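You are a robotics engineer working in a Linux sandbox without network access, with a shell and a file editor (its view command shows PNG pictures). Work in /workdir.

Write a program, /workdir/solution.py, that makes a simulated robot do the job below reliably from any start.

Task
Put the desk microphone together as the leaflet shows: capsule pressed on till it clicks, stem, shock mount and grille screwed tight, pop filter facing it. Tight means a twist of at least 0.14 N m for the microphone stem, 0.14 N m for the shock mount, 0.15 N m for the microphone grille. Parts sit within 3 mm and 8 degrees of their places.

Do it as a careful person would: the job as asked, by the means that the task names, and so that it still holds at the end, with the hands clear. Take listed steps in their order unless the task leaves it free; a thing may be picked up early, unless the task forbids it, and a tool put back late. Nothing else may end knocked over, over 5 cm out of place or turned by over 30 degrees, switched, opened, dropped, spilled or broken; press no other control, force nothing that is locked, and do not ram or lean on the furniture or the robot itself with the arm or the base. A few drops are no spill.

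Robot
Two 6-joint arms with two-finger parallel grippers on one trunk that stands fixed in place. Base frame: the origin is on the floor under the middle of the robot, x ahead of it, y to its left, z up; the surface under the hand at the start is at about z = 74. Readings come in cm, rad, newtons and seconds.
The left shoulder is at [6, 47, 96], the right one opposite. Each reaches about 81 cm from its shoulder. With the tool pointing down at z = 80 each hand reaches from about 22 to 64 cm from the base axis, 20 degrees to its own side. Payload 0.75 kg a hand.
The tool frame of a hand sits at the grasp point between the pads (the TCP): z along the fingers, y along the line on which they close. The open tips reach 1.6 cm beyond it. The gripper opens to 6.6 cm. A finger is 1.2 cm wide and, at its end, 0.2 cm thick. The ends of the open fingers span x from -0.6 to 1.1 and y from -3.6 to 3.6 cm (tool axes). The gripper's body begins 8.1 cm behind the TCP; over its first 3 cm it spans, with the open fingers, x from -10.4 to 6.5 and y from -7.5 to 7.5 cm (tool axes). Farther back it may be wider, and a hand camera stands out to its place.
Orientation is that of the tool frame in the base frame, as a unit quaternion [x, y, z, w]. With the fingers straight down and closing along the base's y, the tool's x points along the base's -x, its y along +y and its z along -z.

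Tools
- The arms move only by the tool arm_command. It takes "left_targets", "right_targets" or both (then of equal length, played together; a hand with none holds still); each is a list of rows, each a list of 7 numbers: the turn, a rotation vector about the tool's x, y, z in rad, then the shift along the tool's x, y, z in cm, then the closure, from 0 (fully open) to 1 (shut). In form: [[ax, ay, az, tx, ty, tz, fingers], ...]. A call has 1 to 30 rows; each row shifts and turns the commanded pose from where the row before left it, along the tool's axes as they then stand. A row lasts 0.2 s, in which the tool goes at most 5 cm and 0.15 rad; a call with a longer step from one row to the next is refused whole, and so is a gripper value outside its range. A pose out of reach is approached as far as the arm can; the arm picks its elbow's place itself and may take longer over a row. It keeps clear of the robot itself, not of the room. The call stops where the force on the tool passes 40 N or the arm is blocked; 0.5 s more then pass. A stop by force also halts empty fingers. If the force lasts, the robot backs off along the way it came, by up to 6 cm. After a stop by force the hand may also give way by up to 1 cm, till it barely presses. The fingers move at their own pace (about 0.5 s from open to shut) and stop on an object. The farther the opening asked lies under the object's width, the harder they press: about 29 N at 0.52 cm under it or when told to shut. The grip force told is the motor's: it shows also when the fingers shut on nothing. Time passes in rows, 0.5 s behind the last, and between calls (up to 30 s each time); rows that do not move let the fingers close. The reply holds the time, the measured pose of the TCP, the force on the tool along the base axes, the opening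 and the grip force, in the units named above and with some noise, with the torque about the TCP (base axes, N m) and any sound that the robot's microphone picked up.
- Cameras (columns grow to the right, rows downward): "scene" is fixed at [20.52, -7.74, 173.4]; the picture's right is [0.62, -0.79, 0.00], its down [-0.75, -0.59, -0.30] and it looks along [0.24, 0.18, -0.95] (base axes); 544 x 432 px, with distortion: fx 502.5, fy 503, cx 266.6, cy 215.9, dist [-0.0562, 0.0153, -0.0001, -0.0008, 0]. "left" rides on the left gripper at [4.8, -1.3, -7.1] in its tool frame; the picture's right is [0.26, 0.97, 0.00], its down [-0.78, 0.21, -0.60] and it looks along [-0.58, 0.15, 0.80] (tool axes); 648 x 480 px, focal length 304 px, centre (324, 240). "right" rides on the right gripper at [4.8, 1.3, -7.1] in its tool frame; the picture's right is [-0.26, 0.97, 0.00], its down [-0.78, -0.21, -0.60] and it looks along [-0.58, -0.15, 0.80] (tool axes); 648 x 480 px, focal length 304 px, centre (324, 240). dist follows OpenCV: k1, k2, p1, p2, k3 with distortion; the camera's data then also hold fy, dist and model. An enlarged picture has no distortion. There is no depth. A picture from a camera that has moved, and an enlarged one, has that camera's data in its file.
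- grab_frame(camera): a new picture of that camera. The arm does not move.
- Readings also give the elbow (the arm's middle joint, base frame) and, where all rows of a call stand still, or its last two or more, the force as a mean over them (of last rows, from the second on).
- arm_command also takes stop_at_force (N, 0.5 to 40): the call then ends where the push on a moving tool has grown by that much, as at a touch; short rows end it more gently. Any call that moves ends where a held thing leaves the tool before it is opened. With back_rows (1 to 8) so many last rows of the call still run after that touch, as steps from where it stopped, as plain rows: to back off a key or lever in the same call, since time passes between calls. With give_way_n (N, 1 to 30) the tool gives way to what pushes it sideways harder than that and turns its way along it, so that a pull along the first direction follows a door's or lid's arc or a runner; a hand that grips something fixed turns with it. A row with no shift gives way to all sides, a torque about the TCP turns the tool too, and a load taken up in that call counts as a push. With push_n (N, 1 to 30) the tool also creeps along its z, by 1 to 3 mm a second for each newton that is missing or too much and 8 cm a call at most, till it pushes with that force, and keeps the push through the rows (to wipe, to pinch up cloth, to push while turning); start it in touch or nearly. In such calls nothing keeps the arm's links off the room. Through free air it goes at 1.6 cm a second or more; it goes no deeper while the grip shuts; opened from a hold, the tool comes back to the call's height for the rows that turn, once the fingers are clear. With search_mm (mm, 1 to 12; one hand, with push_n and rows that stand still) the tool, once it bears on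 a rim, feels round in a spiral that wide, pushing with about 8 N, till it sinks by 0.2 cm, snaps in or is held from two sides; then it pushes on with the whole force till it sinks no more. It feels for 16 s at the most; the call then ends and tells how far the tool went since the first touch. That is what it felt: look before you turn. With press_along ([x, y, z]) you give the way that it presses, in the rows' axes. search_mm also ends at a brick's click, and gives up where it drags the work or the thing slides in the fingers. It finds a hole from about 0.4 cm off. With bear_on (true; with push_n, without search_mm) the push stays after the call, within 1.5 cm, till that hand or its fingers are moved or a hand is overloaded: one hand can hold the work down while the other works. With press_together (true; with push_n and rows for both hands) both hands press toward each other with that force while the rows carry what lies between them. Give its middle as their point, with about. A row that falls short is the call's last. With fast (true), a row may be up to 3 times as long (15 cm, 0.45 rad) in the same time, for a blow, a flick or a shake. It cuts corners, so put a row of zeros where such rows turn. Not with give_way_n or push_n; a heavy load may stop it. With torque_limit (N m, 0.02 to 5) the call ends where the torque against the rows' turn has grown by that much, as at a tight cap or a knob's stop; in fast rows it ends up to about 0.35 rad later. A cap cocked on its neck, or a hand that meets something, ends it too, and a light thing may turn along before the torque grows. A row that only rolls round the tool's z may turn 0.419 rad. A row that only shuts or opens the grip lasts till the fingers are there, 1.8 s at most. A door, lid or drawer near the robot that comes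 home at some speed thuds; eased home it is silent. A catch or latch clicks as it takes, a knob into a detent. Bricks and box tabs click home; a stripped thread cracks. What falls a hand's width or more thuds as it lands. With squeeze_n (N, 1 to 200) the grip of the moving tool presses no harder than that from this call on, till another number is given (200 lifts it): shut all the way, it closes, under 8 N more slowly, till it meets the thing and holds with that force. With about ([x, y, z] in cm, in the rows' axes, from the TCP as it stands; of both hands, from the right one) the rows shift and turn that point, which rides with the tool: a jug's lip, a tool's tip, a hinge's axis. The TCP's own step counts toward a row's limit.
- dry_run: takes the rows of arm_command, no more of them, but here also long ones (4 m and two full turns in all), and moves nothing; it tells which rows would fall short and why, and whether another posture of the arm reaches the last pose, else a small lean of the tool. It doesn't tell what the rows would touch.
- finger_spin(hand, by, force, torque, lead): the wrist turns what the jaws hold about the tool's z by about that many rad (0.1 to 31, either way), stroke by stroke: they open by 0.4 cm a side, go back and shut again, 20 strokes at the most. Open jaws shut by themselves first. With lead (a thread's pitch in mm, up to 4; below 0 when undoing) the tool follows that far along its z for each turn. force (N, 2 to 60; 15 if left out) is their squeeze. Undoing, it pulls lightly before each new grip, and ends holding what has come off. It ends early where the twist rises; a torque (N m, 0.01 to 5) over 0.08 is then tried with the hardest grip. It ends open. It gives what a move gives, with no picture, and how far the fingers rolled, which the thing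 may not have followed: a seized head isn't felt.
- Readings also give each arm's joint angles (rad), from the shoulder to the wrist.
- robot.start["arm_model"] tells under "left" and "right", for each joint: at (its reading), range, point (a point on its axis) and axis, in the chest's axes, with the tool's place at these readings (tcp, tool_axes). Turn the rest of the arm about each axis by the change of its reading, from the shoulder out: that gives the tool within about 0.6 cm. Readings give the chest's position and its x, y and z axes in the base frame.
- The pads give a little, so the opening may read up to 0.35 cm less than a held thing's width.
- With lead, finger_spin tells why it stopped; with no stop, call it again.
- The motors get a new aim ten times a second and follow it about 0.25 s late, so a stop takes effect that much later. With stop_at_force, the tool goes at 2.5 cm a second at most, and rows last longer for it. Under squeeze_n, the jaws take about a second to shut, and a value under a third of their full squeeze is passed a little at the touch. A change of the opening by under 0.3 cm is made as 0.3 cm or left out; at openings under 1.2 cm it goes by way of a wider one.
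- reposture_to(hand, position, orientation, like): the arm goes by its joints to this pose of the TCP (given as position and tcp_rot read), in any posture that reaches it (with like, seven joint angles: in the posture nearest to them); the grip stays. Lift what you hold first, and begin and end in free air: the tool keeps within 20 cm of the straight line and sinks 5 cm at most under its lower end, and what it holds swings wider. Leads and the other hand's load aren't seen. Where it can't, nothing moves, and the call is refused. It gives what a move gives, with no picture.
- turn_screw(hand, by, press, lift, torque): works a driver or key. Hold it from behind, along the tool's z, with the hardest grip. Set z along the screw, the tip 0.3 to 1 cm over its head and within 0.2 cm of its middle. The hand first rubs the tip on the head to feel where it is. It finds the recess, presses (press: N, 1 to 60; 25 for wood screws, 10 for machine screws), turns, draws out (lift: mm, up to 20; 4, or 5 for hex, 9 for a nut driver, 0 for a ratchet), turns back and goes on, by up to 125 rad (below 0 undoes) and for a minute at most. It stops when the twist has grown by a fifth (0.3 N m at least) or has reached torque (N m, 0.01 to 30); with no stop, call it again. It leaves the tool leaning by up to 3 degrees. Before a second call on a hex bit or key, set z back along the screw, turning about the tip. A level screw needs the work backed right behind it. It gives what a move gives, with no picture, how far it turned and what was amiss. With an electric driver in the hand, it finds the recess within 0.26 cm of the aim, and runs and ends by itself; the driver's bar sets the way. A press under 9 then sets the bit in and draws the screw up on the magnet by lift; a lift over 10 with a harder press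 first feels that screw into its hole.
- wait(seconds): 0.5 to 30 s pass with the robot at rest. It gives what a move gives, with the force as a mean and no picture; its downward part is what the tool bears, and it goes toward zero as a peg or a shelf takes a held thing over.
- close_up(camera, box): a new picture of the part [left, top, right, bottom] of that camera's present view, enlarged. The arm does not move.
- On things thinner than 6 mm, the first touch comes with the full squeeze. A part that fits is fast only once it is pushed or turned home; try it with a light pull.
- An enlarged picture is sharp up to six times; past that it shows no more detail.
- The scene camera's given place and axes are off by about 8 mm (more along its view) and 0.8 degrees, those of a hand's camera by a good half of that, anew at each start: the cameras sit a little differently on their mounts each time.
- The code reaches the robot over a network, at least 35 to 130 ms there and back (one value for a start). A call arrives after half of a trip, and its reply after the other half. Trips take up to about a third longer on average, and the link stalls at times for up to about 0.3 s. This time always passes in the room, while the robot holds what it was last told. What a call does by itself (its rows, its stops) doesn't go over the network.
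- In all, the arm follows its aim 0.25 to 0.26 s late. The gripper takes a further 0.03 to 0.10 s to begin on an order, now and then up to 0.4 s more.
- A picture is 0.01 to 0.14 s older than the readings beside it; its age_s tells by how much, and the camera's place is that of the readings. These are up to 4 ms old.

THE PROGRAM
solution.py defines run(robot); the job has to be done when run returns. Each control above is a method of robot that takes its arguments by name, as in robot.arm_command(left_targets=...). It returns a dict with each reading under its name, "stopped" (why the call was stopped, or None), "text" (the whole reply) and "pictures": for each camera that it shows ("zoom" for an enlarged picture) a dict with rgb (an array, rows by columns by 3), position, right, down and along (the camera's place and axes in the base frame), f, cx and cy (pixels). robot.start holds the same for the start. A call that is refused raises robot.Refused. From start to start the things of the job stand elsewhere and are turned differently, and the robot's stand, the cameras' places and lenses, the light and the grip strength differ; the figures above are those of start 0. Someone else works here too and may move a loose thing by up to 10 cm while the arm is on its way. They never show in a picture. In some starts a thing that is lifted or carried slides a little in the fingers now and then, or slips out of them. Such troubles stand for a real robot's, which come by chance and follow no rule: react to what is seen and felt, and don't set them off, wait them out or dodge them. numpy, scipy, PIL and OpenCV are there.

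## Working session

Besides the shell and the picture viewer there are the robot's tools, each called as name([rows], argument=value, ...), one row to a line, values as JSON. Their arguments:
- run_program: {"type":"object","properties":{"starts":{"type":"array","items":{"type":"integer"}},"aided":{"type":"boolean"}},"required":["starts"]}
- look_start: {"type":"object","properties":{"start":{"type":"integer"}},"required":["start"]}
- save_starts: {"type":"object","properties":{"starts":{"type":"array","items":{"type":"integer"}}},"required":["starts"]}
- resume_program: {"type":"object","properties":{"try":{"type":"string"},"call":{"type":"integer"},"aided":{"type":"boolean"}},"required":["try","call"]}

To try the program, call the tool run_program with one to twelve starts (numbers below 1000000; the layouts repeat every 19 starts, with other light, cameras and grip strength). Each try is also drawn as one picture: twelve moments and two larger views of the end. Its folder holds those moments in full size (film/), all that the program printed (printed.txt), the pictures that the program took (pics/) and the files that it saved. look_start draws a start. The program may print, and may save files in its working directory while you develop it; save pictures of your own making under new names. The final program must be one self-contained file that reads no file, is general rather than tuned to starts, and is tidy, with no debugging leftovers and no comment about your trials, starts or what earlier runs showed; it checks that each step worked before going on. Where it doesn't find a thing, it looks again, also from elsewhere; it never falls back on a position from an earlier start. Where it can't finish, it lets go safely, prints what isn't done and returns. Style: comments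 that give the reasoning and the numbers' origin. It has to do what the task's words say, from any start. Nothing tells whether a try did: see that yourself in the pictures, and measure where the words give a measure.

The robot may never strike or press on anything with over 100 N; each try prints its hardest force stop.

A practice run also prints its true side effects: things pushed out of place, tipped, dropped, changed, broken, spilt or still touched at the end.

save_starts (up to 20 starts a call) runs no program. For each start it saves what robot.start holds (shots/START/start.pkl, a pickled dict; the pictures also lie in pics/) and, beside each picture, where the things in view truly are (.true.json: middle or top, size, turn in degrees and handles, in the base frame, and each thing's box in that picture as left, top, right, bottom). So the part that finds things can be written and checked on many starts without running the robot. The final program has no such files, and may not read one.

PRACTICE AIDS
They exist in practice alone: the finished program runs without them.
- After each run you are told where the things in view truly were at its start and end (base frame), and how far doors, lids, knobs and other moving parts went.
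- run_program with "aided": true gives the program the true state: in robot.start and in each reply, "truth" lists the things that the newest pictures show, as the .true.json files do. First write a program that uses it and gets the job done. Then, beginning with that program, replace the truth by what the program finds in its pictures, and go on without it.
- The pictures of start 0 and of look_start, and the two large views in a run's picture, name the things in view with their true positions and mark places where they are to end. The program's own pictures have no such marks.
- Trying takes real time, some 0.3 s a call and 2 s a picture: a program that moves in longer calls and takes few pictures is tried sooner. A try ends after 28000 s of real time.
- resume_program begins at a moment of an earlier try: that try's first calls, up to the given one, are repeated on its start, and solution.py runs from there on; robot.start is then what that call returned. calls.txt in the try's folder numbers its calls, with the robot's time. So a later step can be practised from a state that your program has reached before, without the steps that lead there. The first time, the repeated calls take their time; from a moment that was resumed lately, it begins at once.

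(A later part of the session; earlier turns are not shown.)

```bash
cd /workdir && sed -n 40,60p src/c_vision.py; cat src/d_arm.py
```

```text
        logs, pixels = np.log(self.smooth + 4), self.project(DESK)
        seen = self.sees(DESK)
        table = np.median(self.lookup(logs, pixels[seen]) if seen.any() else logs.reshape(-1, 3), 0)
        self.tints = (logs - table) @ np.array([[1 / 3, -1, 1], [1 / 3, 0, -1], [1 / 3, 1, 0]], "f4")
        self.bare = (abs(self.tints - [-0.15, -0.02, 0]) < [0.5, 0.13, 0.065]).all(-1)  # the table, lit or shaded
        self.scenery = np.zeros_like(self.bare)  # what is known to show none of the parts

    @property
    def eye(self):
        return self.pose[:3, 3]

    def project(self, points):
        local = (points - self.eye) @ self.pose[:3, :3]
        return self.focal * local[..., :2] / np.maximum(local[..., 2:], 0.1) + self.centre

    def ray(self, pixel):
        return np.insert((pixel - self.centre) / self.focal, 2, 1, -1) @ self.pose[:3, :3].T

    def onto(self, pixel, height):
        """The point at that height which the pixel shows (a far one if it looks upward)."""
        ray = self.ray(pixel)

# ---------------------------------------------------------------- the arms

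OPEN = 6.6
LINK_RADIUS = 4.5
# The robot's bench. Dry runs stop the fingertips at x = 17.3 and z = 83.3; the rest allows for the readings' errors.
BENCH = Solid(list(itertools.product((-30, 18), (-70, 70), (0, 84))))


def about(axis, angles):
    """Rotation matrices about y (axis 1) or z (axis 2), for one angle or many."""
    R = np.zeros(np.shape(angles) + (3, 3))
    i, j = (axis + 1) % 3, (axis + 2) % 3
    R[..., axis, axis] = 1
    R[..., i, i] = R[..., j, j] = np.cos(angles)
    R[..., j, i] = np.sin(angles)
    R[..., i, j] = -np.sin(angles)
    return R


class Chain:
    """An arm's geometry: shoulder swing and lift, elbow, and a ball wrist (twist, bend, roll).

    The left arm reads its swing, twist and roll the other way round; here both count like the right.
    """

    JOINTS = [0, 1, 3, 4, 5, 6]  # the readings' third joint is fixed

    def __init__(self, model, chest):
        points = np.array(model["point"]) + chest
        self.shoulder = points[1]
        upper = points[3] - points[1]
        self.lengths = norm(np.array([upper, points[5] - points[3], model["tcp"] + chest - points[5]]))
        self.kink = np.arccos(upper[2] / self.lengths[0]) - model["at"][1]
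        self.signs = np.where([1, 0, 0, 1, 0, 1], model["axis"][0][2], 1)
        # The ranges less a margin for the zero errors; it is least at the shoulder's lift, which far reaches need.
        margin = np.array([0.2, 0.05, 0.2, 0.2, 0.2, 0.2])
        self.limits = np.array(model["range"])[self.JOINTS].T + [margin, -margin]
        self.limits[0, 4] = 0.25  # with the wrist near straight, small turns take wild swings of twist and roll

    def links(self, q):
        """The elbow's and the wrist's places and the tool's pose, for one set of angles or many."""
        q = np.moveaxis(q, -1, 0)
        swing = about(2, q[0])
        forearm = swing @ about(1, q[1] + q[2])
        elbow = self.shoulder + self.lengths[0] * (swing @ about(1, q[1] + self.kink))[..., 2]
        wrist = elbow + self.lengths[1] * forearm[..., 2]
        T = np.zeros(q.shape[1:] + (4, 4)) + np.eye(4)
        T[..., :3, :3] = forearm @ about(2, q[3]) @ about(1, q[4]) @ about(2, q[5])
        T[..., :3, 3] = wrist + self.lengths[2] * T[..., :3, 2]
        return elbow, wrist, T

    def tool(self, q):
        return self.links(q)[2]

    def to_wrist(self, T):
        return T[..., :3, 3] - self.lengths[2] * T[..., :3, 2] - self.shoulder

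    def spare(self, T):
        """How much farther the arm could stretch at that tool pose."""
        return self.lengths[:2].sum() - norm(self.to_wrist(T))

    def angles(self, T):
        """The joint angles for one tool pose or many (stretching as far as it goes)."""
        wrist, (upper, fore, _) = self.to_wrist(T), self.lengths
        elbow = np.arccos(np.clip((norm(wrist) ** 2 - upper ** 2 - fore ** 2) / (2 * upper * fore), -1, 1))
        lift = (np.arctan2(norm(wrist[..., :2]), wrist[..., 2])
                - np.arctan2(fore * np.sin(elbow), upper + fore * np.cos(elbow)))
        R = about(1, -lift - elbow) @ about(2, -bearing(wrist)) @ T[..., :3, :3]
        twist = bearing(R[..., 2])
        R = about(2, -twist) @ R
        return np.stack([bearing(wrist), lift - self.kink, elbow + self.kink, twist,
                         np.arctan2(R[..., 0, 2], R[..., 2, 2]), np.arctan2(R[..., 1, 0], R[..., 1, 1])], -1)

    def reaches(self, T, spare=0.4):
        """Whether the joints are in range at that tool pose, with so much stretch left."""
        q = self.angles(T)
        return (self.spare(T) >= spare) & ((q > self.limits[0]) & (q < self.limits[1])).all(-1)

    def within(self, T, spare=1.0):
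        """The pose, drawn level toward the shoulder as far as it takes to leave that much stretch."""
        wrist = self.to_wrist(T)
        most = np.sqrt(max((self.lengths[:2].sum() - spare) ** 2 - wrist[2] ** 2, 0))
        return shift(wrist * [1, 1, 0] * min(0, most / norm(wrist[:2]) - 1)) @ T

    def backed(self, T, distance):
        """The pose from which the hand comes in to T: steeper than a leaning hand points, to pass over things."""
        direction = UP - T[:3, 2]
        return self.within(shift(distance * direction / norm(direction)) @ T, min(1, self.spare(T)))


class Arm:
    """One arm and its camera, moved in true poses: the readings corrected by the calibration."""

    def __init__(self, robot, side):
        self.robot, self.side = robot, side
        self.readings = robot.start
        self.chain = Chain(robot.start["arm_model"][side], np.array(robot.start["chest position"]))
        self.mount = inverse(self.read_pose()) @ camera_pose(robot.start["pictures"][side])
        self.errors = np.zeros(12)  # the joints' zero errors, then the turn and shift of the camera on its mount
        self.forget_slack()
        self.gap = OPEN  # the opening asked for
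        self.load, self.held = None, np.eye(4)  # the name of the part in the fingers, and its pose in the tool frame
        self.way = None  # how it was taken
        self.picture = None  # the camera's latest
        self.clicked = False  # whether something was heard to snap home as this arm moved

    def forget_slack(self):
        self.slack = np.zeros(6)  # how far friction leaves each joint behind its command
        self.doubt = np.full(6, 10.0)  # the variance of that estimate

    def read(self, name):
        return self.readings[f"{self.side}_{name}"]

    def read_pose(self):
        return shift(self.read("position")) @ turn(Rotation.from_quat(self.read("tcp_rot")).as_rotvec())

    @property
    def q(self):
        """The true joint angles. The pose reads finer than the joints, except with the wrist straight."""
        coarse = np.array(self.read("joint angles"))[Chain.JOINTS] * self.chain.signs
        fine = self.chain.angles(self.read_pose())
        return (fine if abs(fine - coarse).max() < 0.02 else coarse) + self.errors[:6]

    @property
    def pose(self):
        return self.chain.tool(self.q)

    def pieces(self):
        return finger_pieces(self.pose, self.read("finger_gap"))

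    def skin(self, q):
        """Points on the hand and forearm at these joint angles."""
        elbow, wrist, T = self.chain.links(q)
        line = np.r_[np.linspace(elbow, wrist, 10), np.linspace(wrist, apply(T, -12 * UP), 4)]
        tube = (line[:, None] + LINK_RADIUS * np.r_[np.eye(3), -np.eye(3)]).reshape(-1, 3)
        fingers = [apply(P, solid.corners) for solid, P in finger_pieces(T, self.read("finger_gap"))]
        return np.concatenate([tube, apply(T, GRIPPER_SKIN), *fingers])

    def distances(self, q, gap, points):
        """How far the points lie from the forearm, hand and load at these joint angles, up to 5 cm.

        The fingers work close to things and are guided by eye, so they are granted 0.7 cm.
        """
        elbow, wrist, T = self.chain.links(q)
        share = np.clip((points - wrist) @ (elbow - wrist) / self.chain.lengths[1] ** 2, 0, 1)
        distances = np.minimum(norm(points - wrist - share[:, None] * (elbow - wrist)) - LINK_RADIUS, 5)
        local = apply(inverse(T), points)
        near = (abs(local - [-2, 0, -6]) < [14, 13, 21]).all(1)
        local = local[near]
        folded = np.c_[local[:, 0], abs(local[:, 1]) - gap / 2, local[:, 2]]
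        distances[near] = np.min(
            [distances[near], norm(local - np.clip(local, -20 * UP, -13 * UP)) - LINK_RADIUS]
            + [solid.distance(local) for solid in GRIPPER] + [solid.distance(folded) + 0.7 for _, solid in FINGERS[3:]]
            + [solid.distance(apply(inverse(self.held), local)) + 0.7 for solid in SHAPES.get(self.load, [])], 0)
        return distances

    def clearance(self, q, gap, points):
        """The least distance from the points, the table and the bench."""
        _, wrist, T = self.chain.links(q)
        finger = FINGER.reshape(-1, 3) + Y * gap / 2
        tips = apply(T, np.r_[finger, finger * [1, -1, 1]])
        if self.load:
            tips = np.r_[tips, apply(T @ self.held, CORNERS[self.load]) + 0.5 * UP]
        gripper = apply(T, GRIPPER_SKIN)
        return min(tips[:, 2].min() + 0.7 - TABLE, gripper[:, 2].min() - TABLE, self.distances(q, gap, points).min(initial=5),
                   BENCH.distance(tips).min() + 1.2, BENCH.distance(gripper).min(), BENCH.distance(wrist) - LINK_RADIUS)

    def heading(self, point):
        return bearing(point - self.chain.shoulder)

    def on_mount(self, errors):
        """The camera's true pose in the tool frame, given these errors."""
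        return shift(errors[9:]) @ self.mount @ turn(errors[6:9])

    def look(self):
        data = self.robot.grab_frame(camera=self.side)["pictures"][self.side]
        self.picture = Picture(data, self.pose @ self.on_mount(self.errors), self.pieces())
        return self.picture

    def would_see(self, T, points, pieces):
        """Which points the camera would see at that tool pose, past the fingers, the load and these solids."""
        picture = copy.copy(self.picture)
        picture.pose = T @ self.on_mount(self.errors)
        picture.blockers = finger_pieces(T, self.read("finger_gap")) + pieces
        return picture.behind([(solid, T @ self.held) for solid in SHAPES[self.load]]).sees(points)

    def viewpoint(self, target, aside, lean, roll, distance):
        """A tool pose from which the camera sees the target in the upper part of its picture, above the fingers."""
        aim = self.mount[:3, :3] @ [0, -0.42, 1]
        sight = hand_pose(self.heading(target) + aside, lean)
        T = sight @ turn(UP * roll) @ aligning(aim / norm(aim), UP)
        return placed(T, target - distance * sight[:3, 2] - T[:3, :3] @ self.mount[:3, 3])

    def send(self, steps, **options):
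        """Run rows (turn and shift) with the present grip; tells why they were stopped, if they were."""
        rows = [[*map(float, step), 1 - self.gap / OPEN] for step in steps]
        for first in range(0, len(rows), 30):
            self.readings = self.robot.arm_command(**{f"{self.side}_targets": rows[first:first + 30]}, **options)
            self.clicked |= "snap" in str(self.readings.get("heard"))
            if self.readings["stopped"]:
                self.forget_slack()  # a stop resets the command to the reading
                break
        return self.readings["stopped"]

    def lag(self, q):
        """Sag and friction band of each joint (rad). Both grow with the lever of the hand's weight; the
        factors are the command less the reading, over moves in both directions at several reaches."""
        elbow, _, T = self.chain.links(q)
        out = np.array([np.cos(q[0]), np.sin(q[0]), 0])
        levers = np.array([0, (T[:3, 3] - self.chain.shoulder) @ out, (T[:3, 3] - elbow) @ out, 0, 0, 0])
        return -1e-3 * levers * [0, 0.39, 0.28, 0, 0, 0], 1e-3 * (abs(levers) * [0, 0.285, 0.25, 0, 0, 0] + [2, 0, 0, 3, 4, 3])

    def follow(self, path, touching=False, lead=1, **options):
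        """Go through these joint angles, one row each, leading every joint by its sag and friction."""
        start, slack, steps = self.q, self.slack, []
        command = self.chain.tool(start - self.errors[:6] + slack + self.lag(start)[0])
        for q in path:
            sag, band = self.lag(q)
            sense = np.clip((q - start) / 2e-3, -1, 1)
            slack = lead * (sense * band + (1 - abs(sense)) * np.clip(self.slack, -band, band))
            change = difference(command, self.chain.tool(q - self.errors[:6] + slack + sag))
            count = int(max(norm(change[:3]) / 0.145, norm(change[3:]) / 4.8)) + 1  # a row's limits
            for _ in range(count):
                steps.append((change.reshape(2, 3) @ command[:3, :3]).ravel() / count)
                command = nudged(command, change / count)
        stopped = self.send(steps, **options)
        if not stopped:
            self.slack = q + slack - self.q
        if not stopped and not touching:
            # In free air a joint that moved trails by just its band; what is left over is an error of the estimate.
            moved = self.q - start
            seen = np.where((abs(moved) > 3e-3) & (moved * (q - start) > 0), np.sign(moved) * band,
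                            np.clip(self.slack, -band, band))
            self.doubt += 0.05 + (abs(q - start).max() / 0.1) ** 2
            gain = self.doubt / (self.doubt + 1) * (seen != self.slack)
            self.slack += gain * (seen - self.slack)
            self.doubt *= 1 - gain
        return stopped

    def line(self, goal, step=1.5):
        start = self.pose
        change = difference(start, goal)
        count = int(max(norm(change[:3]) / 0.1, norm(change[3:]) / step)) + 1
        return [self.chain.angles(nudged(start, change * k / count)) for k in range(1, count + 1)]

    def arc(self, corners):
        """Joint angles from corner to corner, spaced to 1.6 cm and 0.12 rad of the tool: a stretched arm
        that is driven faster trails so far that it counts as blocked."""
        path = []
        for a, b in zip(corners, corners[1:]):
            fine = np.linspace(a, b, 60)
            T = self.chain.tool(fine)
            turned = Rotation.from_matrix(T[1:, :3, :3] @ T[:-1, :3, :3].transpose(0, 2, 1)).magnitude()
            rows = np.r_[0, np.cumsum(np.maximum(norm(np.diff(T[:, :3, 3], axis=0)) / 1.6, turned / 0.12))]
            for share in np.interp(np.linspace(0, rows[-1], int(rows[-1]) + 2)[1:], rows, np.linspace(0, 1, 60)):
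                path.append(a + (b - a) * share)
        return path

    def move(self, goal, **options):
        return self.follow(self.line(goal), **options)

    def glide(self, goal, step=1.0):
        """A straight move in short calls, each aimed anew; it keeps within about 0.1 cm of the line."""
        start = self.pose
        change = difference(start, goal)
        count = int(norm(change[3:]) / step) + 1
        for k in range(1, count + 1):
            self.move(nudged(start, change * k / count))

    def arrive(self, goal):
        """Glide to a pose that has to be met closely; tells whether it was."""
        self.glide(goal, 0.8)
        for _ in range(2):
            if norm((self.pose - goal)[:3, 3]) > 0.12:
                self.move(goal)
        return norm((self.pose - goal)[:3, 3]) < 0.5

    def ease(self):
        """Take the command back to where the arm stands, so that it neither pushes nor creeps on when jolted."""
        self.follow([self.q], touching=True, lead=0)

    def lower(self, goal, deepest, give=0.25):
        """Feel straight down through goal until the hand trails by give, which takes a few newtons, or is
        deepest below it. Returns the height over goal at which it ended."""
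        aim = height = self.pose[2, 3] - goal[2, 3]
        while height - aim < give and height > -deepest:
            aim = min(aim, height) - 0.2
            self.move(shift(UP * aim) @ goal, touching=True)
            height = self.pose[2, 3] - goal[2, 3]
        return height

    def fingers(self, gap):
        self.gap = min(gap, OPEN)
        self.send([np.zeros(6)])
        return self.read("finger_gap")
```

```bash
cd /workdir && cat src/e_cell.py
```

```text
# ---------------------------------------------------------------- the work place

ORDER = ("stem", "mount", "body", "capsule", "grille", "foam", "post", "filter")  # as in the leaflet
LYING = {name: 90 * DEG for name in ORDER} | {"stem": 100 * DEG, "filter": 93 * DEG}  # the tilt of a part on its side
CELLS = grid(np.arange(20, 84), np.arange(-46, 47)) + UP * TABLE


def stances(name, fallen):
    """The headings and tilts in which to look for a part. The stem is laid out lying, the others standing."""
    standing = [(heading, 0) for heading in np.arange(0, 360, 360 if name in ROUND else 8) * DEG]
    if name not in ORDER or not (fallen or name == "stem"):
        return standing
    tilts = [LYING[name]] + [54 * DEG] * (name == "mount")  # the mount also rests on the edges of its foot and cup
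    lying = list(itertools.product(np.arange(0, 360, 12) * DEG, tilts))
    return standing + lying + [(0, np.pi)] * (name in CUPS)


class Cell:
    """What is known of the work place, how it is found out, and how a hand gets about in it."""

    def __init__(self, robot):
        self.robot = robot
        self.left, self.right = self.arms = Arm(robot, "left"), Arm(robot, "right")
        self.first_view = robot.start["pictures"]["scene"]
        self.scene = camera_pose(self.first_view)  # the scene camera's pose, corrected once the hands have seen the base
        self.poses = {}  # of the parts that are not in a hand
        self.built, self.fast = ["base"], ["base"]  # the parts that are on their seats, and those that are home
        self.refuted = []  # parts and poses at which a hand has not found them
        self.convincing = 0.4  # the likeness asked of a part seen from close by; most have over 0.5
        self.at_first = None  # the scene camera's picture before anything was touched, and the parts' pixels in it
        # Points on all else that stands on the table. Until that is mapped, the hands stay 15 cm up
        # and short of the far edge, where the leaflet stands.
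        self.others = CELLS[::3] + UP * np.where(CELLS[::3, :1] > 65, 27, 15)
        self.homes = {arm: self.home(arm) for arm in self.arms}

    # ---- getting about

    def obstacles(self, arm=None, without=()):
        points = [apply(T, SKIN[name]) for name, T in self.poses.items() if name not in without]
        points += [other.skin(other.q) for other in self.arms if arm and other is not arm]
        return np.concatenate([self.others, *points])

    def home(self, arm):
        """Folded up by the shoulder, swung to where the arm hides least of the table from the scene camera."""
        q = arm.chain.angles(placed(hand_pose(0), arm.chain.shoulder + [22, 0, 8]))
        rays = np.linspace(DESK[::5], self.scene[:3, 3], 30)
        swung = [q + np.eye(6)[0] * angle * DEG for angle in (0, 25, -25, 50, -50, 75, -75)]
        return min(swung, key=lambda q: (arm.distances(q, OPEN, rays.reshape(-1, 3)) < 3).reshape(30, -1).any(0).sum())

    def route(self, arm, goal):
        """The lowest way to these joint angles that keeps 2.5 cm from everything, or as much as its ends do.

        Only a short way is direct; others pass at least 11 cm up, over any loose part that has been moved unseen.
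        """
        points, start, routes = self.obstacles(arm), arm.q, []
        least = 12.6 + (GRIPS[arm.load][0] if arm.load else 0)
        options = list(itertools.product(least + np.array([0, 4, 8, 13, 19]), (0, 8, 18)))
        short = norm((arm.chain.tool(goal) - arm.pose)[:2, 3]) < 5
        for height, inward in [(0, 0)] * int(short) + options:
            vias = []
            for q in (start, goal):
                T = arm.chain.tool(q)
                T[2, 3] = max(T[2, 3], TABLE + height)
                via = arm.chain.angles(arm.chain.within(T, 0.5 + inward))
                vias.append(via if via[4] > 0.25 and abs(via - q)[3:].max() < 0.8 else np.r_[via[:3], q[3:]])
            path = arm.arc([start, *vias, goal] if height else [start, goal])
            room = np.array([arm.clearance(q, arm.gap, points) for q in [start] + path])
            rows = np.arange(len(room))
            wanted = np.minimum(2.5, np.minimum(room[0] + 0.25 * rows, room[-1] + 0.25 * rows[::-1]) - 0.3)
            routes.append(((room - wanted).min(), path))
            if routes[-1][0] >= 0:
                break
        margin, path = max(routes, key=lambda route: route[0])
        if margin < -1.8:
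            raise Trouble(f"no free way for the {arm.side} hand")
        return path

    def travel(self, arm, goal):
        """Go to these joint angles, round whatever is known."""
        for _ in range(3):
            if abs(arm.q - goal).max() < 0.01 or not arm.follow(self.route(arm, goal)):
                return
            if arm.load and arm.read("finger_gap") < 0.3:
                break
        raise Trouble(f"the {arm.side} hand was stopped on its way")

    def use(self, arm):
        """Get the other arm out of the way."""
        for other in self.arms:
            if other is not arm and abs(other.q - self.homes[other]).max() > 0.1:
                self.travel(other, self.homes[other])

    def view(self, arm, target, aside=0, lean=30, roll=0, distance=32):
        """A picture of the target from the free viewpoint nearest to the one asked for (degrees, cm), if any."""
        asked, points = np.array([aside, lean, distance]), self.obstacles(arm)
        options = itertools.product((-25, -12, 0, 12, 25), range(10, 61, 5), (26, 29, 32, 36, 40))
        for aside, lean, distance in sorted(options, key=lambda option: norm((option - asked) / [25, 15, 8])):
            T = arm.viewpoint(target, aside * DEG, lean * DEG, roll * DEG, distance)
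            q = arm.chain.angles(T)
            sight = np.linspace(target - 2 * X, apply(T, arm.mount[:3, 3]), 20)
            if (arm.chain.reaches(T, 2.5) and abs(q[3]) < 1.3 and arm.clearance(q, OPEN, points) > 3
                    and BENCH.distance(sight).min() > 0):
                self.travel(arm, q)
                return [arm.look()]
        return []

    # ---- finding things

    def overview(self):
        """One sharp picture of the work area, pieced together from enlargements of the scene camera's view."""
        self.use(None)
        whole = Picture(self.first_view, camera_pose(self.first_view))
        zoom = 11 / whole.scale(DESK.mean(0))  # 11 px per cm shows the smallest part 23 px wide
        area = CELLS[CELLS[:, 0] < 80][::7] - 4 * X
        pixels = whole.project(np.r_[area, area + UP * 8])
        pixels = pixels[whole.inside(pixels)]
        low, tile = pixels.min(0), whole.size / zoom
        size = (np.ptp(pixels, axis=0) * zoom).astype(int)
        centre = (whole.centre - low) * zoom
        canvas = np.full((size[1], size[0], 3), 128, np.uint8)
        for index in np.unique((pixels - low) // (0.9 * tile), axis=0):
            corner = np.clip(low + (0.9 * index - 0.05) * tile, 0, whole.size - tile)
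            piece = self.robot.close_up(camera="scene", box=[int(v) for v in (*corner, *(corner + tile))])["pictures"]["zoom"]
            k = whole.focal * zoom / piece["f"]
            cv2.warpAffine(piece["rgb"], np.c_[np.eye(2) * k, centre - k * np.array([piece["cx"], piece["cy"]])],
                           tuple(size.tolist()), canvas, borderMode=cv2.BORDER_TRANSPARENT)
        picture = Picture(dict(rgb=canvas, f=whole.focal * zoom, cx=centre[0], cy=centre[1]), self.scene)
        if self.at_first:
            earlier, parts = self.at_first
            changed = abs(cv2.blur(picture.tints - earlier.tints, (5, 5)) / [0.25, 0.1, 0.06]).max(-1) > 1
            picture.scenery = cv2.dilate(changed | parts, None, iterations=3) == 0
        return picture

    def sweep(self, aside=0):
        """Pictures of the whole table from the hands."""
        pictures = []
        for arm, spots in ((self.left, ((34, 16), (48, 16), (62, 16), (52, 0))),
                           (self.right, ((34, -2), (34, -18), (48, -18), (62, -18)))):
            self.use(arm)
            for spot in spots:
                pictures += self.view(arm, np.r_[spot, TABLE], aside)
        return pictures

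    def look(self, arm):
        """A picture from the hand, with the other hand as a thing in the way."""
        other = self.left if arm is self.right else self.right
        return arm.look().behind(other.pieces() + [(solid, other.pose) for solid in GRIPPER])

    def pieces(self, without=()):
        return [(solid, T) for name, T in self.poses.items() if name not in without for solid in SHAPES[name]]

    def racked(self, name):
        return name in RACKED and self.poses[name][2, 3] > TABLE + 0.6 and self.poses[name][2, 2] > 0.9

    def on_table(self, name):
        """Whether the part is loose on the table, the base's plate or the board, and not on a peg or a seat."""
        return (name in ORDER and name in self.poses and name not in self.built and not self.racked(name)
                and apply(self.poses[name], CORNERS[name])[:, 2].min() < TABLE + 1.8)

    def refute(self, name, reason):
        self.refuted.append((name, self.poses[name]))
        raise Trouble(reason)

    def is_refuted(self, name, T):
        return any(other == name and norm(middle(name, P) - middle(name, T)) < 1.5 and P[:3, 2] @ T[:3, 2] > 0.9
                   for other, P in self.refuted)

    def lifted(self, name, T):
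        """A pose on the table, raised onto the base's plate or the board if the part's middle is over one."""
        point = middle(name, T) * [1, 1, 0] + UP * (TABLE + 0.5)
        over = any(solid in PLATES and solid.distance(apply(inverse(P), point)) < 0 for solid, P in self.pieces([name]))
        return shift(1.15 * UP * over) @ T

    def candidates(self, name, picture, stances):
        """Poses at which the part may be, anywhere in the picture, in any of these stances.

        The picture is searched in tiles of 4 degrees, within which the outline hardly changes.
        """
        known = picture.mask([piece for piece in self.pieces() if piece[0] not in PLATES] + picture.blockers)
        room = distance_transform_edt(picture.bare | picture.scenery | (cv2.dilate(known, None, iterations=4) > 0))
        tile, matches, poses = picture.focal / 14, [], []
        for pixel in grid(*(np.arange(tile / 2, size, tile) for size in picture.size))[:, :2]:
            spot = picture.onto(pixel, TABLE + HEIGHT[name] / 3)
            if picture.lookup(room, pixel) < 0.7 * tile and 16 < spot[0] < 78 and abs(spot[1]) < 46:
                matches += [best_match(picture, name, resting(name, spot, *stance), 0.7 * tile / picture.scale(spot))
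                            for stance in stances]
        for _, T in sorted(matches, key=lambda match: -match[0]):
            if len(poses) < 30 and all(norm(difference(T, other) * [3, 3, 3, 1, 1, 1]) > 1.5 for other in poses):
                poses.append(T)
        picture = picture.behind(self.pieces())
        found = [refined(picture, name, best_match(picture, name, self.lifted(name, T), 1)[1]) for T in poses]
        return [fit.pose for _, fit in sorted(found, key=lambda one: -one[0])[:5]]

    def judge(self, name, guess, pictures):
        """The mean likeness in the three best of the nearest pictures that show the place, and the best pose."""
        centre, found = middle(name, guess), []
        if centre[0] > 75 or abs(centre[1]) > 46 or self.is_refuted(name, guess):
            return 0, guess
        for picture in sorted(pictures, key=lambda picture: -picture.scale(centre)):
            picture = picture.behind(self.pieces([name]))
            if len(found) < 6 and picture.shows(name, guess):
                found.append(refined(picture, name, best_match(picture, name, guess, 1.5)[1]))
        found = sorted(found, key=lambda one: -one[0])[:3]
        if not found:
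            return 0, guess
        # A part that has been moved can't be where the scene camera has seen something else all along.
        scene, pose = pictures[0], found[0][1].pose
        stale = scene.lookup(scene.scenery, scene.project(apply(pose, SKIN[name]))).mean()
        return np.mean([score for score, _ in found]) * (1 - 0.4 * stale), pose

    def identify(self, names, pictures, fallen=False):
        """Search one picture after the other for these parts; all pictures judge what is found."""
        for picture in pictures:
            found = [(*self.judge(name, T, pictures), name) for name in names if name not in self.poses
                     for T in self.candidates(name, picture, stances(name, fallen))]
            for score, T, name in sorted(found, key=lambda one: -one[0]):
                apart = all(solid in PLATES or solid.distance(apply(inverse(P), middle(name, T))) > 0.3
                            for solid, P in self.pieces())
                # A standing part scores 0.55 and more. A fallen one may score less, but is then examined anyway.
                if score > (0.25 if fallen and name in ORDER else 0.45) and apart and name not in self.poses:
                    self.poses[name] = T

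    def examine(self, name):
        """Find from three sides how a part lies, which may be any way, or that it isn't there."""
        guess = self.poses[name]
        place = middle(name, guess)
        arm = min(self.arms, key=lambda arm: abs(norm((place - arm.chain.shoulder)[:2]) - 55))
        self.use(arm)
        pictures = [picture.behind(self.pieces([name])) for aside, lean in ((-25, 50), (0, 15), (25, 50))
                    for picture in self.view(arm, place, aside, lean, distance=26)]
        pictures = [picture for picture in pictures if picture.shows(name, guess)]
        if not pictures:
            if self.is_refuted(name, guess):
                del self.poses[name]
            return

        def promise(T):
            return sum(evidence(picture, name, refined(picture, name, best_match(picture, name, T, 1.5)[1], 0.05)[1])
                       for picture in pictures)

        guesses = sorted((self.lifted(name, resting(name, place, *stance)) for stance in stances(name, True)), key=promise)
        fits = [best_fit(pictures, SHAPES[name], T, [0.1, 0.1, 0.15, 0.5, 0.5, 0.4], shift(middle(name, T)))
                for T in [guess] + guesses[-4:]]
        self.poses[name] = max(fits, key=lambda fit: sum(evidence(picture, name, fit) for picture in pictures)).pose
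        if np.mean([refined(picture, name, self.poses[name])[0] for picture in pictures]) < self.convincing:
            self.refuted += [(name, guess), (name, self.poses.pop(name))]

    def outside_parts(self, points):
        """Which points lie more than 1.5 cm beside every known part, seen from above."""
        skins = np.concatenate([apply(T, SKIN[name]) for name, T in self.poses.items()])
        return KDTree(skins[:, :2]).query(points[:, :2])[0] > 1.5

    def chart(self, pictures):
        """Map what else stands about: a cell holds something up to where a picture sees the table through it."""
        voxels = CELLS[:, None] + UP * np.arange(0.5, 28)[:, None]
        free, taken = np.zeros((2, *voxels.shape[:2]))
        for picture in pictures:
            known = picture.mask(self.pieces() + picture.blockers) > 0
            pixels, scale = picture.project(voxels), picture.scale(voxels)
            inside = picture.inside(pixels)
            free += inside & (picture.lookup(distance_transform_edt(picture.bare & ~known), pixels) > 0.5 * scale)
            taken += (inside & ~picture.lookup(picture.bare, pixels)
                      & (picture.lookup(distance_transform_edt(~known), pixels) > scale))
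        solid = np.cumprod(free <= 0.1 * taken, 1) > 0
        solid &= (solid & (taken > 0))[:, :3].any(1)[:, None]
        solid &= self.outside_parts(CELLS)[:, None]
        # What has other things behind it is carved too little; nothing stands free that is much taller than wide.
        solid = solid.reshape(64, 93, -1)
        solid &= np.arange(28) < 4.5 + 3.5 * distance_transform_edt(solid[..., 0])[..., None]
        self.others = voxels[(solid & ~binary_erosion(solid, border_value=1)).reshape(free.shape)]
```

```bash
cd /workdir && cat src/i_job.py src/g_hand.py
```

```text
# ---------------------------------------------------------------- the job

class Job(Fitter):
    """The steps in their order, and what is done when one fails."""

    explored = False

    def calibrate(self):
        """Look at the base from ten sides and rolls with each hand; returns those pictures, truly placed."""
        calibration = self.calibration = Calibration(self.arms, levelled("base", self.poses["base"]))
        shots = []
        for arm in self.arms:
            self.use(arm)
            pictures, count = [], 0
            for k, roll in enumerate((0, 70, 140, 100, 30, -40, -110, -140, -70, 0)):
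                view = (0, 25, -25)[k % 3], (20, 45)[k % 2], roll, (26, 32, 32, 26)[k % 4]
                for picture in self.view(arm, calibration.base()[:3, 3], *view):
                    span = 0.24 if count == 0 else 0.12 if count < 4 else 0.04  # the aim gets surer with each view
                    guess = sighted(picture, SHAPES["base"], calibration.base(), span)
                    fit = Fit([picture], SHAPES["base"], guess, [0.15] * 3 + [3] * 3, 0.7)
                    pictures.append(picture)
                    shots.append((arm, arm.q - arm.errors[:6], picture))
                    if fit.quality > 0.5:
                        calibration.add_base(arm, picture, fit)
                        count += 1
            if count < 6:
                raise Trouble(f"the {arm.side} hand doesn't see the base well enough")
            calibration.add_fingers(arm, pictures)
        for arm, q, picture in shots:
            T = arm.chain.tool(q + arm.errors[:6])
            picture.pose, picture.blockers = T @ arm.on_mount(arm.errors), finger_pieces(T, OPEN)
        return [picture for _, _, picture in shots]

    def search(self, names, pictures):
        """Find those of these parts that are missing, from more and more sides. They may have fallen over."""
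        for aside in (None, None, 25, -25):
            missing = [name for name in names if name not in self.poses]
            if missing and aside:
                pictures[1:1] = self.sweep(aside)
            self.identify(missing, pictures[:9], fallen=True)
            for name in missing:
                if self.on_table(name):
                    self.missed[name][:] = 0
                    self.examine(name)

    def unpack_rack(self):
        if "rack" in self.poses:
            rack = self.poses.pop("rack")
            self.poses |= {name: rack @ T for name, T in RACKED.items()}

    def require(self, names):
        for name in names:
            if name not in self.poses:
                self.refuted.clear()  # a look that failed may have been wrong, or too strict
                self.convincing = max(0.25, self.convincing - 0.05)
                raise Trouble(f"the {name} is nowhere to be seen")

    def explore(self):
        """Find the base, calibrate the arms on it, then find the other parts and map what else stands about."""
        self.poses = {}
        self.search(["base"], [self.overview()])
        self.require(["base"])
        pictures, scene, before = self.calibrate(), self.overview(), self.poses["base"]
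        score, after = self.judge("base", before, [scene])
        if score < 0.4 or norm(difference(before, after)[2:5] * [7, 1, 1]) > 0.5:
            raise Trouble("the base has been moved during the calibration")
        self.scene = scene.pose = self.calibration.base() @ inverse(before) @ self.scene
        self.poses["base"] = self.calibration.base()
        pictures = [scene] + self.sweep() + pictures
        self.identify(["rack", *ROUND], pictures)
        self.unpack_rack()
        self.search(["board", *ORDER], pictures)
        self.chart(pictures)
        self.at_first = scene, scene.mask(self.pieces())
        self.explored = True

    def check_seat(self, name):
        """Look from the side whether the part is on its seat, askew on it, or not there."""
        for arm, aside in ((self.right, -25), (self.left, 0), (self.right, 25)):
            self.use(arm)
            home = self.poses[name] = seat(name, self.poses)
            pictures = self.view(arm, middle(name, home), aside, 45, distance=26)
            del self.poses[name]
            for picture in pictures:
                seated = False
                with contextlib.suppress(Trouble):
                    seated = self.inspect(picture, name)
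                # An empty seat has edges much like the part's, but not its colour.
                if name in self.poses and picture.behind(self.pieces([name])).colouring(name, self.poses[name])[0] > 0.35:
                    self.built += [name] * seated
                    return
                self.poses.pop(name, None)

    def survey(self):
        """Check on every part, and search for those that are not where they were."""
        pictures = [self.overview()] + self.sweep()
        for name in [name for name in self.poses if name not in self.built[1:]]:
            score, pose = self.judge(name, self.poses[name], pictures)
            doubtful = score < 0.3 or norm(middle(name, pose) - middle(name, self.poses[name])) > 1.2
            if self.on_table(name) and (doubtful or name == self.touched):  # it may have toppled on the spot
                self.examine(name)
            elif doubtful:
                del self.poses[name]
        self.poses = {name: T for name, T in self.poses.items() if name not in self.built[1:]}
        self.search(["base"], pictures)
        self.require(["base"])
        while self.fast[-1] in ("body", "foam", "post", "filter"):  # these only rest on their seats
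            self.fast.pop()
        self.built = self.fast.copy()
        self.poses |= {name: self.poses["base"] @ BUILT[name] for name in self.built}
        for name in ORDER[len(self.fast) - 1:]:
            if name in self.carried and SEATS[name].support in self.built and not self.on_table(name):
                self.check_seat(name)
        self.identify(["board" if RACKED.keys() & self.poses.keys() else "rack"], pictures)
        self.unpack_rack()
        self.search(ORDER, pictures)
        self.others = self.others[self.outside_parts(self.others)]

    def prepare(self, name):
        """Have the microphone where the hands can do this step, and the part where one hold takes it to its seat."""
        if (self.spot is None or norm((self.site - self.poses["base"])[:2, 3]) > 3
                or name not in self.built and cheapest(self.seatings(name, self.onward(name)))[0] == np.inf):
            self.choose_site()
            self.arrange([])
            self.slide()
            self.arrange([])
        if name not in self.built and self.carriage(name)[0] >= 10:
            self.arrange([name])

    def work(self):
        self.require(ORDER)
        for name in ORDER[len(self.fast) - 1:]:
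            for _ in range(4):
                with contextlib.suppress(Askew):  # then the part is simply taken off and put on again
                    self.prepare(name)
                    if name not in self.built:
                        _, pick, put = self.carriage(name)
                        self.take(name, pick)
                        with self.blaming(self.misled, name, put):
                            self.insert(name, put)
                    self.fasten(name)
                    break
                self.recover()
            else:
                raise Trouble(f"the {name} doesn't sit straight")
        self.use(None)

    def unload(self, arm):
        """Set the load down on a free spot, in whatever stance the present hold allows, or else where it is."""
        name = arm.load
        spots = self.spots(name, arm.pose[:3, 3])
        ways = (self.holds(name, resting(name, spot, *stance)).way(arm.way.key)
                for some in (spots[:12], spots[12::3]) for stance in stances(name, True)[::3] for spot in some)
        try:
            self.put(next(way for way in ways if way.cost < np.inf))
        except (Trouble, StopIteration):
            if arm.load and arm.read("finger_gap") > 0.3:
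                arm.lower(arm.pose, arm.pose[2, 3] - TABLE)

    def recover(self):
        """Get both hands empty and clear, whatever they were doing."""
        for arm in reversed(self.arms):
            if arm.load and arm.read("finger_gap") > 0.3:
                self.unload(arm)
            if abs(arm.q - self.homes[arm]).max() > 0.1:
                self.let_go(arm, opening(arm.read("finger_gap")))
        self.use(None)
        for arm in self.arms:
            arm.fingers(OPEN)

    def persist(self):
        """After any trouble, let go, look at everything again and go on from what is found."""
        for attempt in range(20):
            try:
                if attempt:
                    self.recover()
                if not self.explored:
                    self.explore()
                elif attempt:
                    self.survey()
                return self.work()
            except Exception as trouble:  # also a refused call, or a picture in which nothing can be fitted
                print(f"Looking again: {trouble}.")
            self.recover()
        print("Not done:", ", ".join(name for name in ORDER if name not in self.fast) or "taking the hands away")


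def run(robot):
    Job(robot).persist()


# ---------------------------------------------------------------- handling parts

class Handler(Planner):
    """Takes parts, sets them down and slides the base, each time guided by the hand's own camera."""

    touched = None  # the part that a hand has last gone for

    def find(self, arm, name, guess, doubt, turned=0.1):
        """The pose of a loose part that should be about doubt (cm) and turned (rad) from the guess."""
        tilting = 0.02 if name in RACKED else 0.01
        yawing = 0.001 if name in ROUND and abs(guess[2, 2]) > 0.5 else turned
        fit = best_fit([self.look(arm).behind(self.pieces([name]))], SHAPES[name], guess,
                       [tilting, tilting, yawing, doubt, doubt, 0.25], shift(middle(name, guess)))
        if fit.quality < 0.42:
            self.refute(name, f"the {name} is not where it was expected")
        self.poses[name] = fit.pose
        return fit.pose

    def sight(self, picture, turned=0.06):
        """Find all that is fast as one shape; it may have turned about the stud by about that much (rad)."""
        base = levelled("base", self.poses["base"])
        solids = [solid.moved(BUILT[name]) for name in self.fast for solid in SHAPES[name]]
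        fit = best_fit([picture.behind(self.pieces(self.fast))], solids, base, [0.01, 0.01, turned, 0.4, 0.4, 0.25],
                       shift(apply(base, STUD)))
        if fit.length < 5:  # from close above, a wide part may hide all that is under it
            return
        if fit.quality < 0.35:
            raise Trouble("the microphone is not where it was")
        self.poses |= {name: fit.pose @ BUILT[name] for name in self.built}

    def measure(self, arm):
        """Find how the load sits in the fingers; returns the picture, with the load as a thing in the way.

        The pads centre it and square it up, but it may slide between them and pivot, most easily about y.
        """
        name, T, picture = arm.load, arm.pose, self.look(arm)
        planned = inverse(arm.way.grasp.tool)
        guess = T @ shift(PAD - apply(planned @ inverse(arm.held), PAD)) @ planned  # as planned, but slid as last seen
        solids = SHAPES[name]
        if name == "foam":  # it narrows as a whole between the fingers
            solids = [solid.moved(np.diag([1, 0.955, 1, 1])) for solid in solids]
        firm, loose = [0.003, 0.015, 0.003, 0.3, 0.08, 0.3], [0.05, 0.15, 0.05, 0.55, 0.08, 0.55]
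        fit, pivoted, sunk = (best_fit([picture], solids, shift(-drop * UP) @ guess, sigma, T @ shift(PAD))
                              for drop, sigma in ((0, firm), (0, loose), (1.8, loose)))
        if pivoted.quality > fit.quality + 0.1:  # one picture tells a pivot to 3 degrees only, so it must be plain
            fit = pivoted
        lead = -0.08 if name == "grille" else 0.1  # the grille's mesh offers edges to a wrong fit too
        if sunk.quality > fit.quality + lead and (fit.pose - sunk.pose)[2, 3] > 1:
            fit = sunk
        if fit.quality < (0.5 if name == "foam" else 0.35) or arm.read("finger_gap") < 0.3:
            raise Trouble(f"the {name} is not in the fingers")
        arm.held = inverse(T) @ fit.pose
        return picture.behind([(solid, fit.pose) for solid in SHAPES[name]])

    def close_at(self, arm, T, name, width):
        """Foam would be squashed flat by the full force, so it is only narrowed by 0.3 cm."""
        if not arm.arrive(T):
            raise Trouble(f"the fingers don't get to the {name}")
        arm.ease()
        if abs(arm.fingers(width - 0.3 if name == "foam" else 0) - width) > 0.6:
            raise Trouble(f"the fingers have missed the {name}")

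    def grip(self, name, way):
        """Close the fingers on a loose part, finding it anew twice on the way in."""
        arm, tool, pose, self.touched = way.arm, way.grasp.tool, way.pose, name
        self.use(arm)
        arm.fingers(opening(way.grasp.width))
        with self.blaming(self.missed, name, way):
            self.travel(arm, arm.chain.angles(arm.chain.backed(pose @ tool, 7)))
            pose = self.find(arm, name, pose, 0.8)
            for back in (6.5, 3.5):
                arm.glide(arm.chain.backed(pose @ tool, back), 1.5)
            self.close_at(arm, self.find(arm, name, pose, 0.3, 0.04) @ tool, name, way.grasp.width)

    def take(self, name, way):
        arm = way.arm
        self.grip(name, way)
        arm.load, arm.way, arm.held = name, way, inverse(way.grasp.tool)
        from_table, lifted = self.on_table(name), shift(2.5 * UP) @ arm.pose
        del self.poses[name]
        arm.glide(lifted, 0.7)  # straight up, which frees a part from its peg
        self.measure(arm)
        if from_table and norm(apply(way.grasp.tool @ arm.held, PAD) - PAD) > 1.1:  # the pads are 2 cm long
            self.put(way._replace(pose=shift(-2.5 * UP) @ lifted @ inverse(way.grasp.tool)))
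            raise Askew(f"the {name} has slid in the fingers")

    def let_go(self, arm, gap, back=4):
        """Stop pushing, so that the hand doesn't spring when it opens, and back away."""
        arm.ease()
        arm.fingers(gap)
        if arm.load == "filter":  # fingers that held its foot have the disc over them
            arm.glide(arm.pose @ shift(-2 * UP), 0.7)
        arm.load = None
        arm.glide(arm.chain.backed(arm.pose, back), 1.4)

    def put(self, way):
        """Set the load down on the table."""
        arm, name = way.arm, way.arm.load
        self.travel(arm, arm.chain.angles(shift(2.5 * UP) @ way.pose @ way.grasp.tool))
        self.measure(arm)
        goal = way.pose @ inverse(arm.held)
        arm.glide(shift(0.8 * UP) @ goal)
        arm.lower(goal, 1.2)
        self.let_go(arm, opening(way.grasp.width))
        self.poses[name], self.missed[name][:] = way.pose, 0
        self.find(arm, name, way.pose, 0.5)
        arm.move(arm.chain.backed(arm.pose, 3))

    def arrange(self, urgent):
        """Move the parts that stand in the way, or that no easy hold takes to their seats. If one can't be
        taken, and can't wait until its turn has cleared the way, what obstructs the arm is moved first."""
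        moves = collections.Counter()
        for _ in range(16):
            loose = [name for name in ORDER if name not in self.built and (name in urgent or not self.racked(name))]
            hindering = self.in_the_way(self.site)
            todo = [name for name in loose
                    if name in hindering or self.carriage(name)[0] >= (10 if moves[name] < 2 else np.inf)]
            costs = {name: cheapest(self.holds(name))[0] for name in ORDER if name not in self.built}
            movable = [name for name in costs if costs[name] < np.inf and moves[name] < 4]
            name, avoid = min((name for name in todo if name in movable), key=costs.get, default=None), ()
            for stuck in todo:
                if not name and (stuck in urgent + hindering
                                 or cheapest(self.holds(stuck, None, self.onward(stuck)))[0] == np.inf):
                    name, avoid = self.obstructor(stuck, [other for other in movable if moves[other] < 3])
                if not name and stuck in urgent:
                    self.refute(stuck, f"no hand can get at the {stuck}")
            if not name:
                return
            pick, put = self.staging(name, avoid)
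            moves[name] += 1 if pick else 4
            if pick:
                self.take(name, pick)
                self.put(put)
        raise Trouble("the parts can't be laid out within reach")

    def slide(self):
        """Slide the base to the site by its stud, or by what is screwed on it: it is heavier than a hand may lift."""
        handle = self.fast[:3][-1]
        for _ in range(6):
            if norm((self.site - self.poses["base"])[:2, 3]) < 1.5:
                self.spot = apply(self.poses["base"], STUD)
                return
            way, step = self.leg(handle)
            arm = way.arm
            self.grip(handle, way)
            start, aim = arm.pose, step
            for _ in range(4):  # against the base's friction the hand trails by up to 3 cm, so it aims beyond
                if arm.follow(arm.line(shift(aim) @ start, 0.8), touching=True):
                    raise Trouble("the base has slipped out of the fingers, or met something")
                gone = (arm.pose - start)[:3, 3] * [1, 1, 0]
                if norm(step - gone) < 0.6:
                    break
                aim = aim + step - gone
            self.poses |= {name: shift(gone) @ self.poses[name] for name in self.built}
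            self.let_go(arm, opening(way.grasp.width), 7)
            self.sight(self.look(arm), 0.3)  # it swings round behind the stud
        raise Trouble("the base doesn't come to its place")
```

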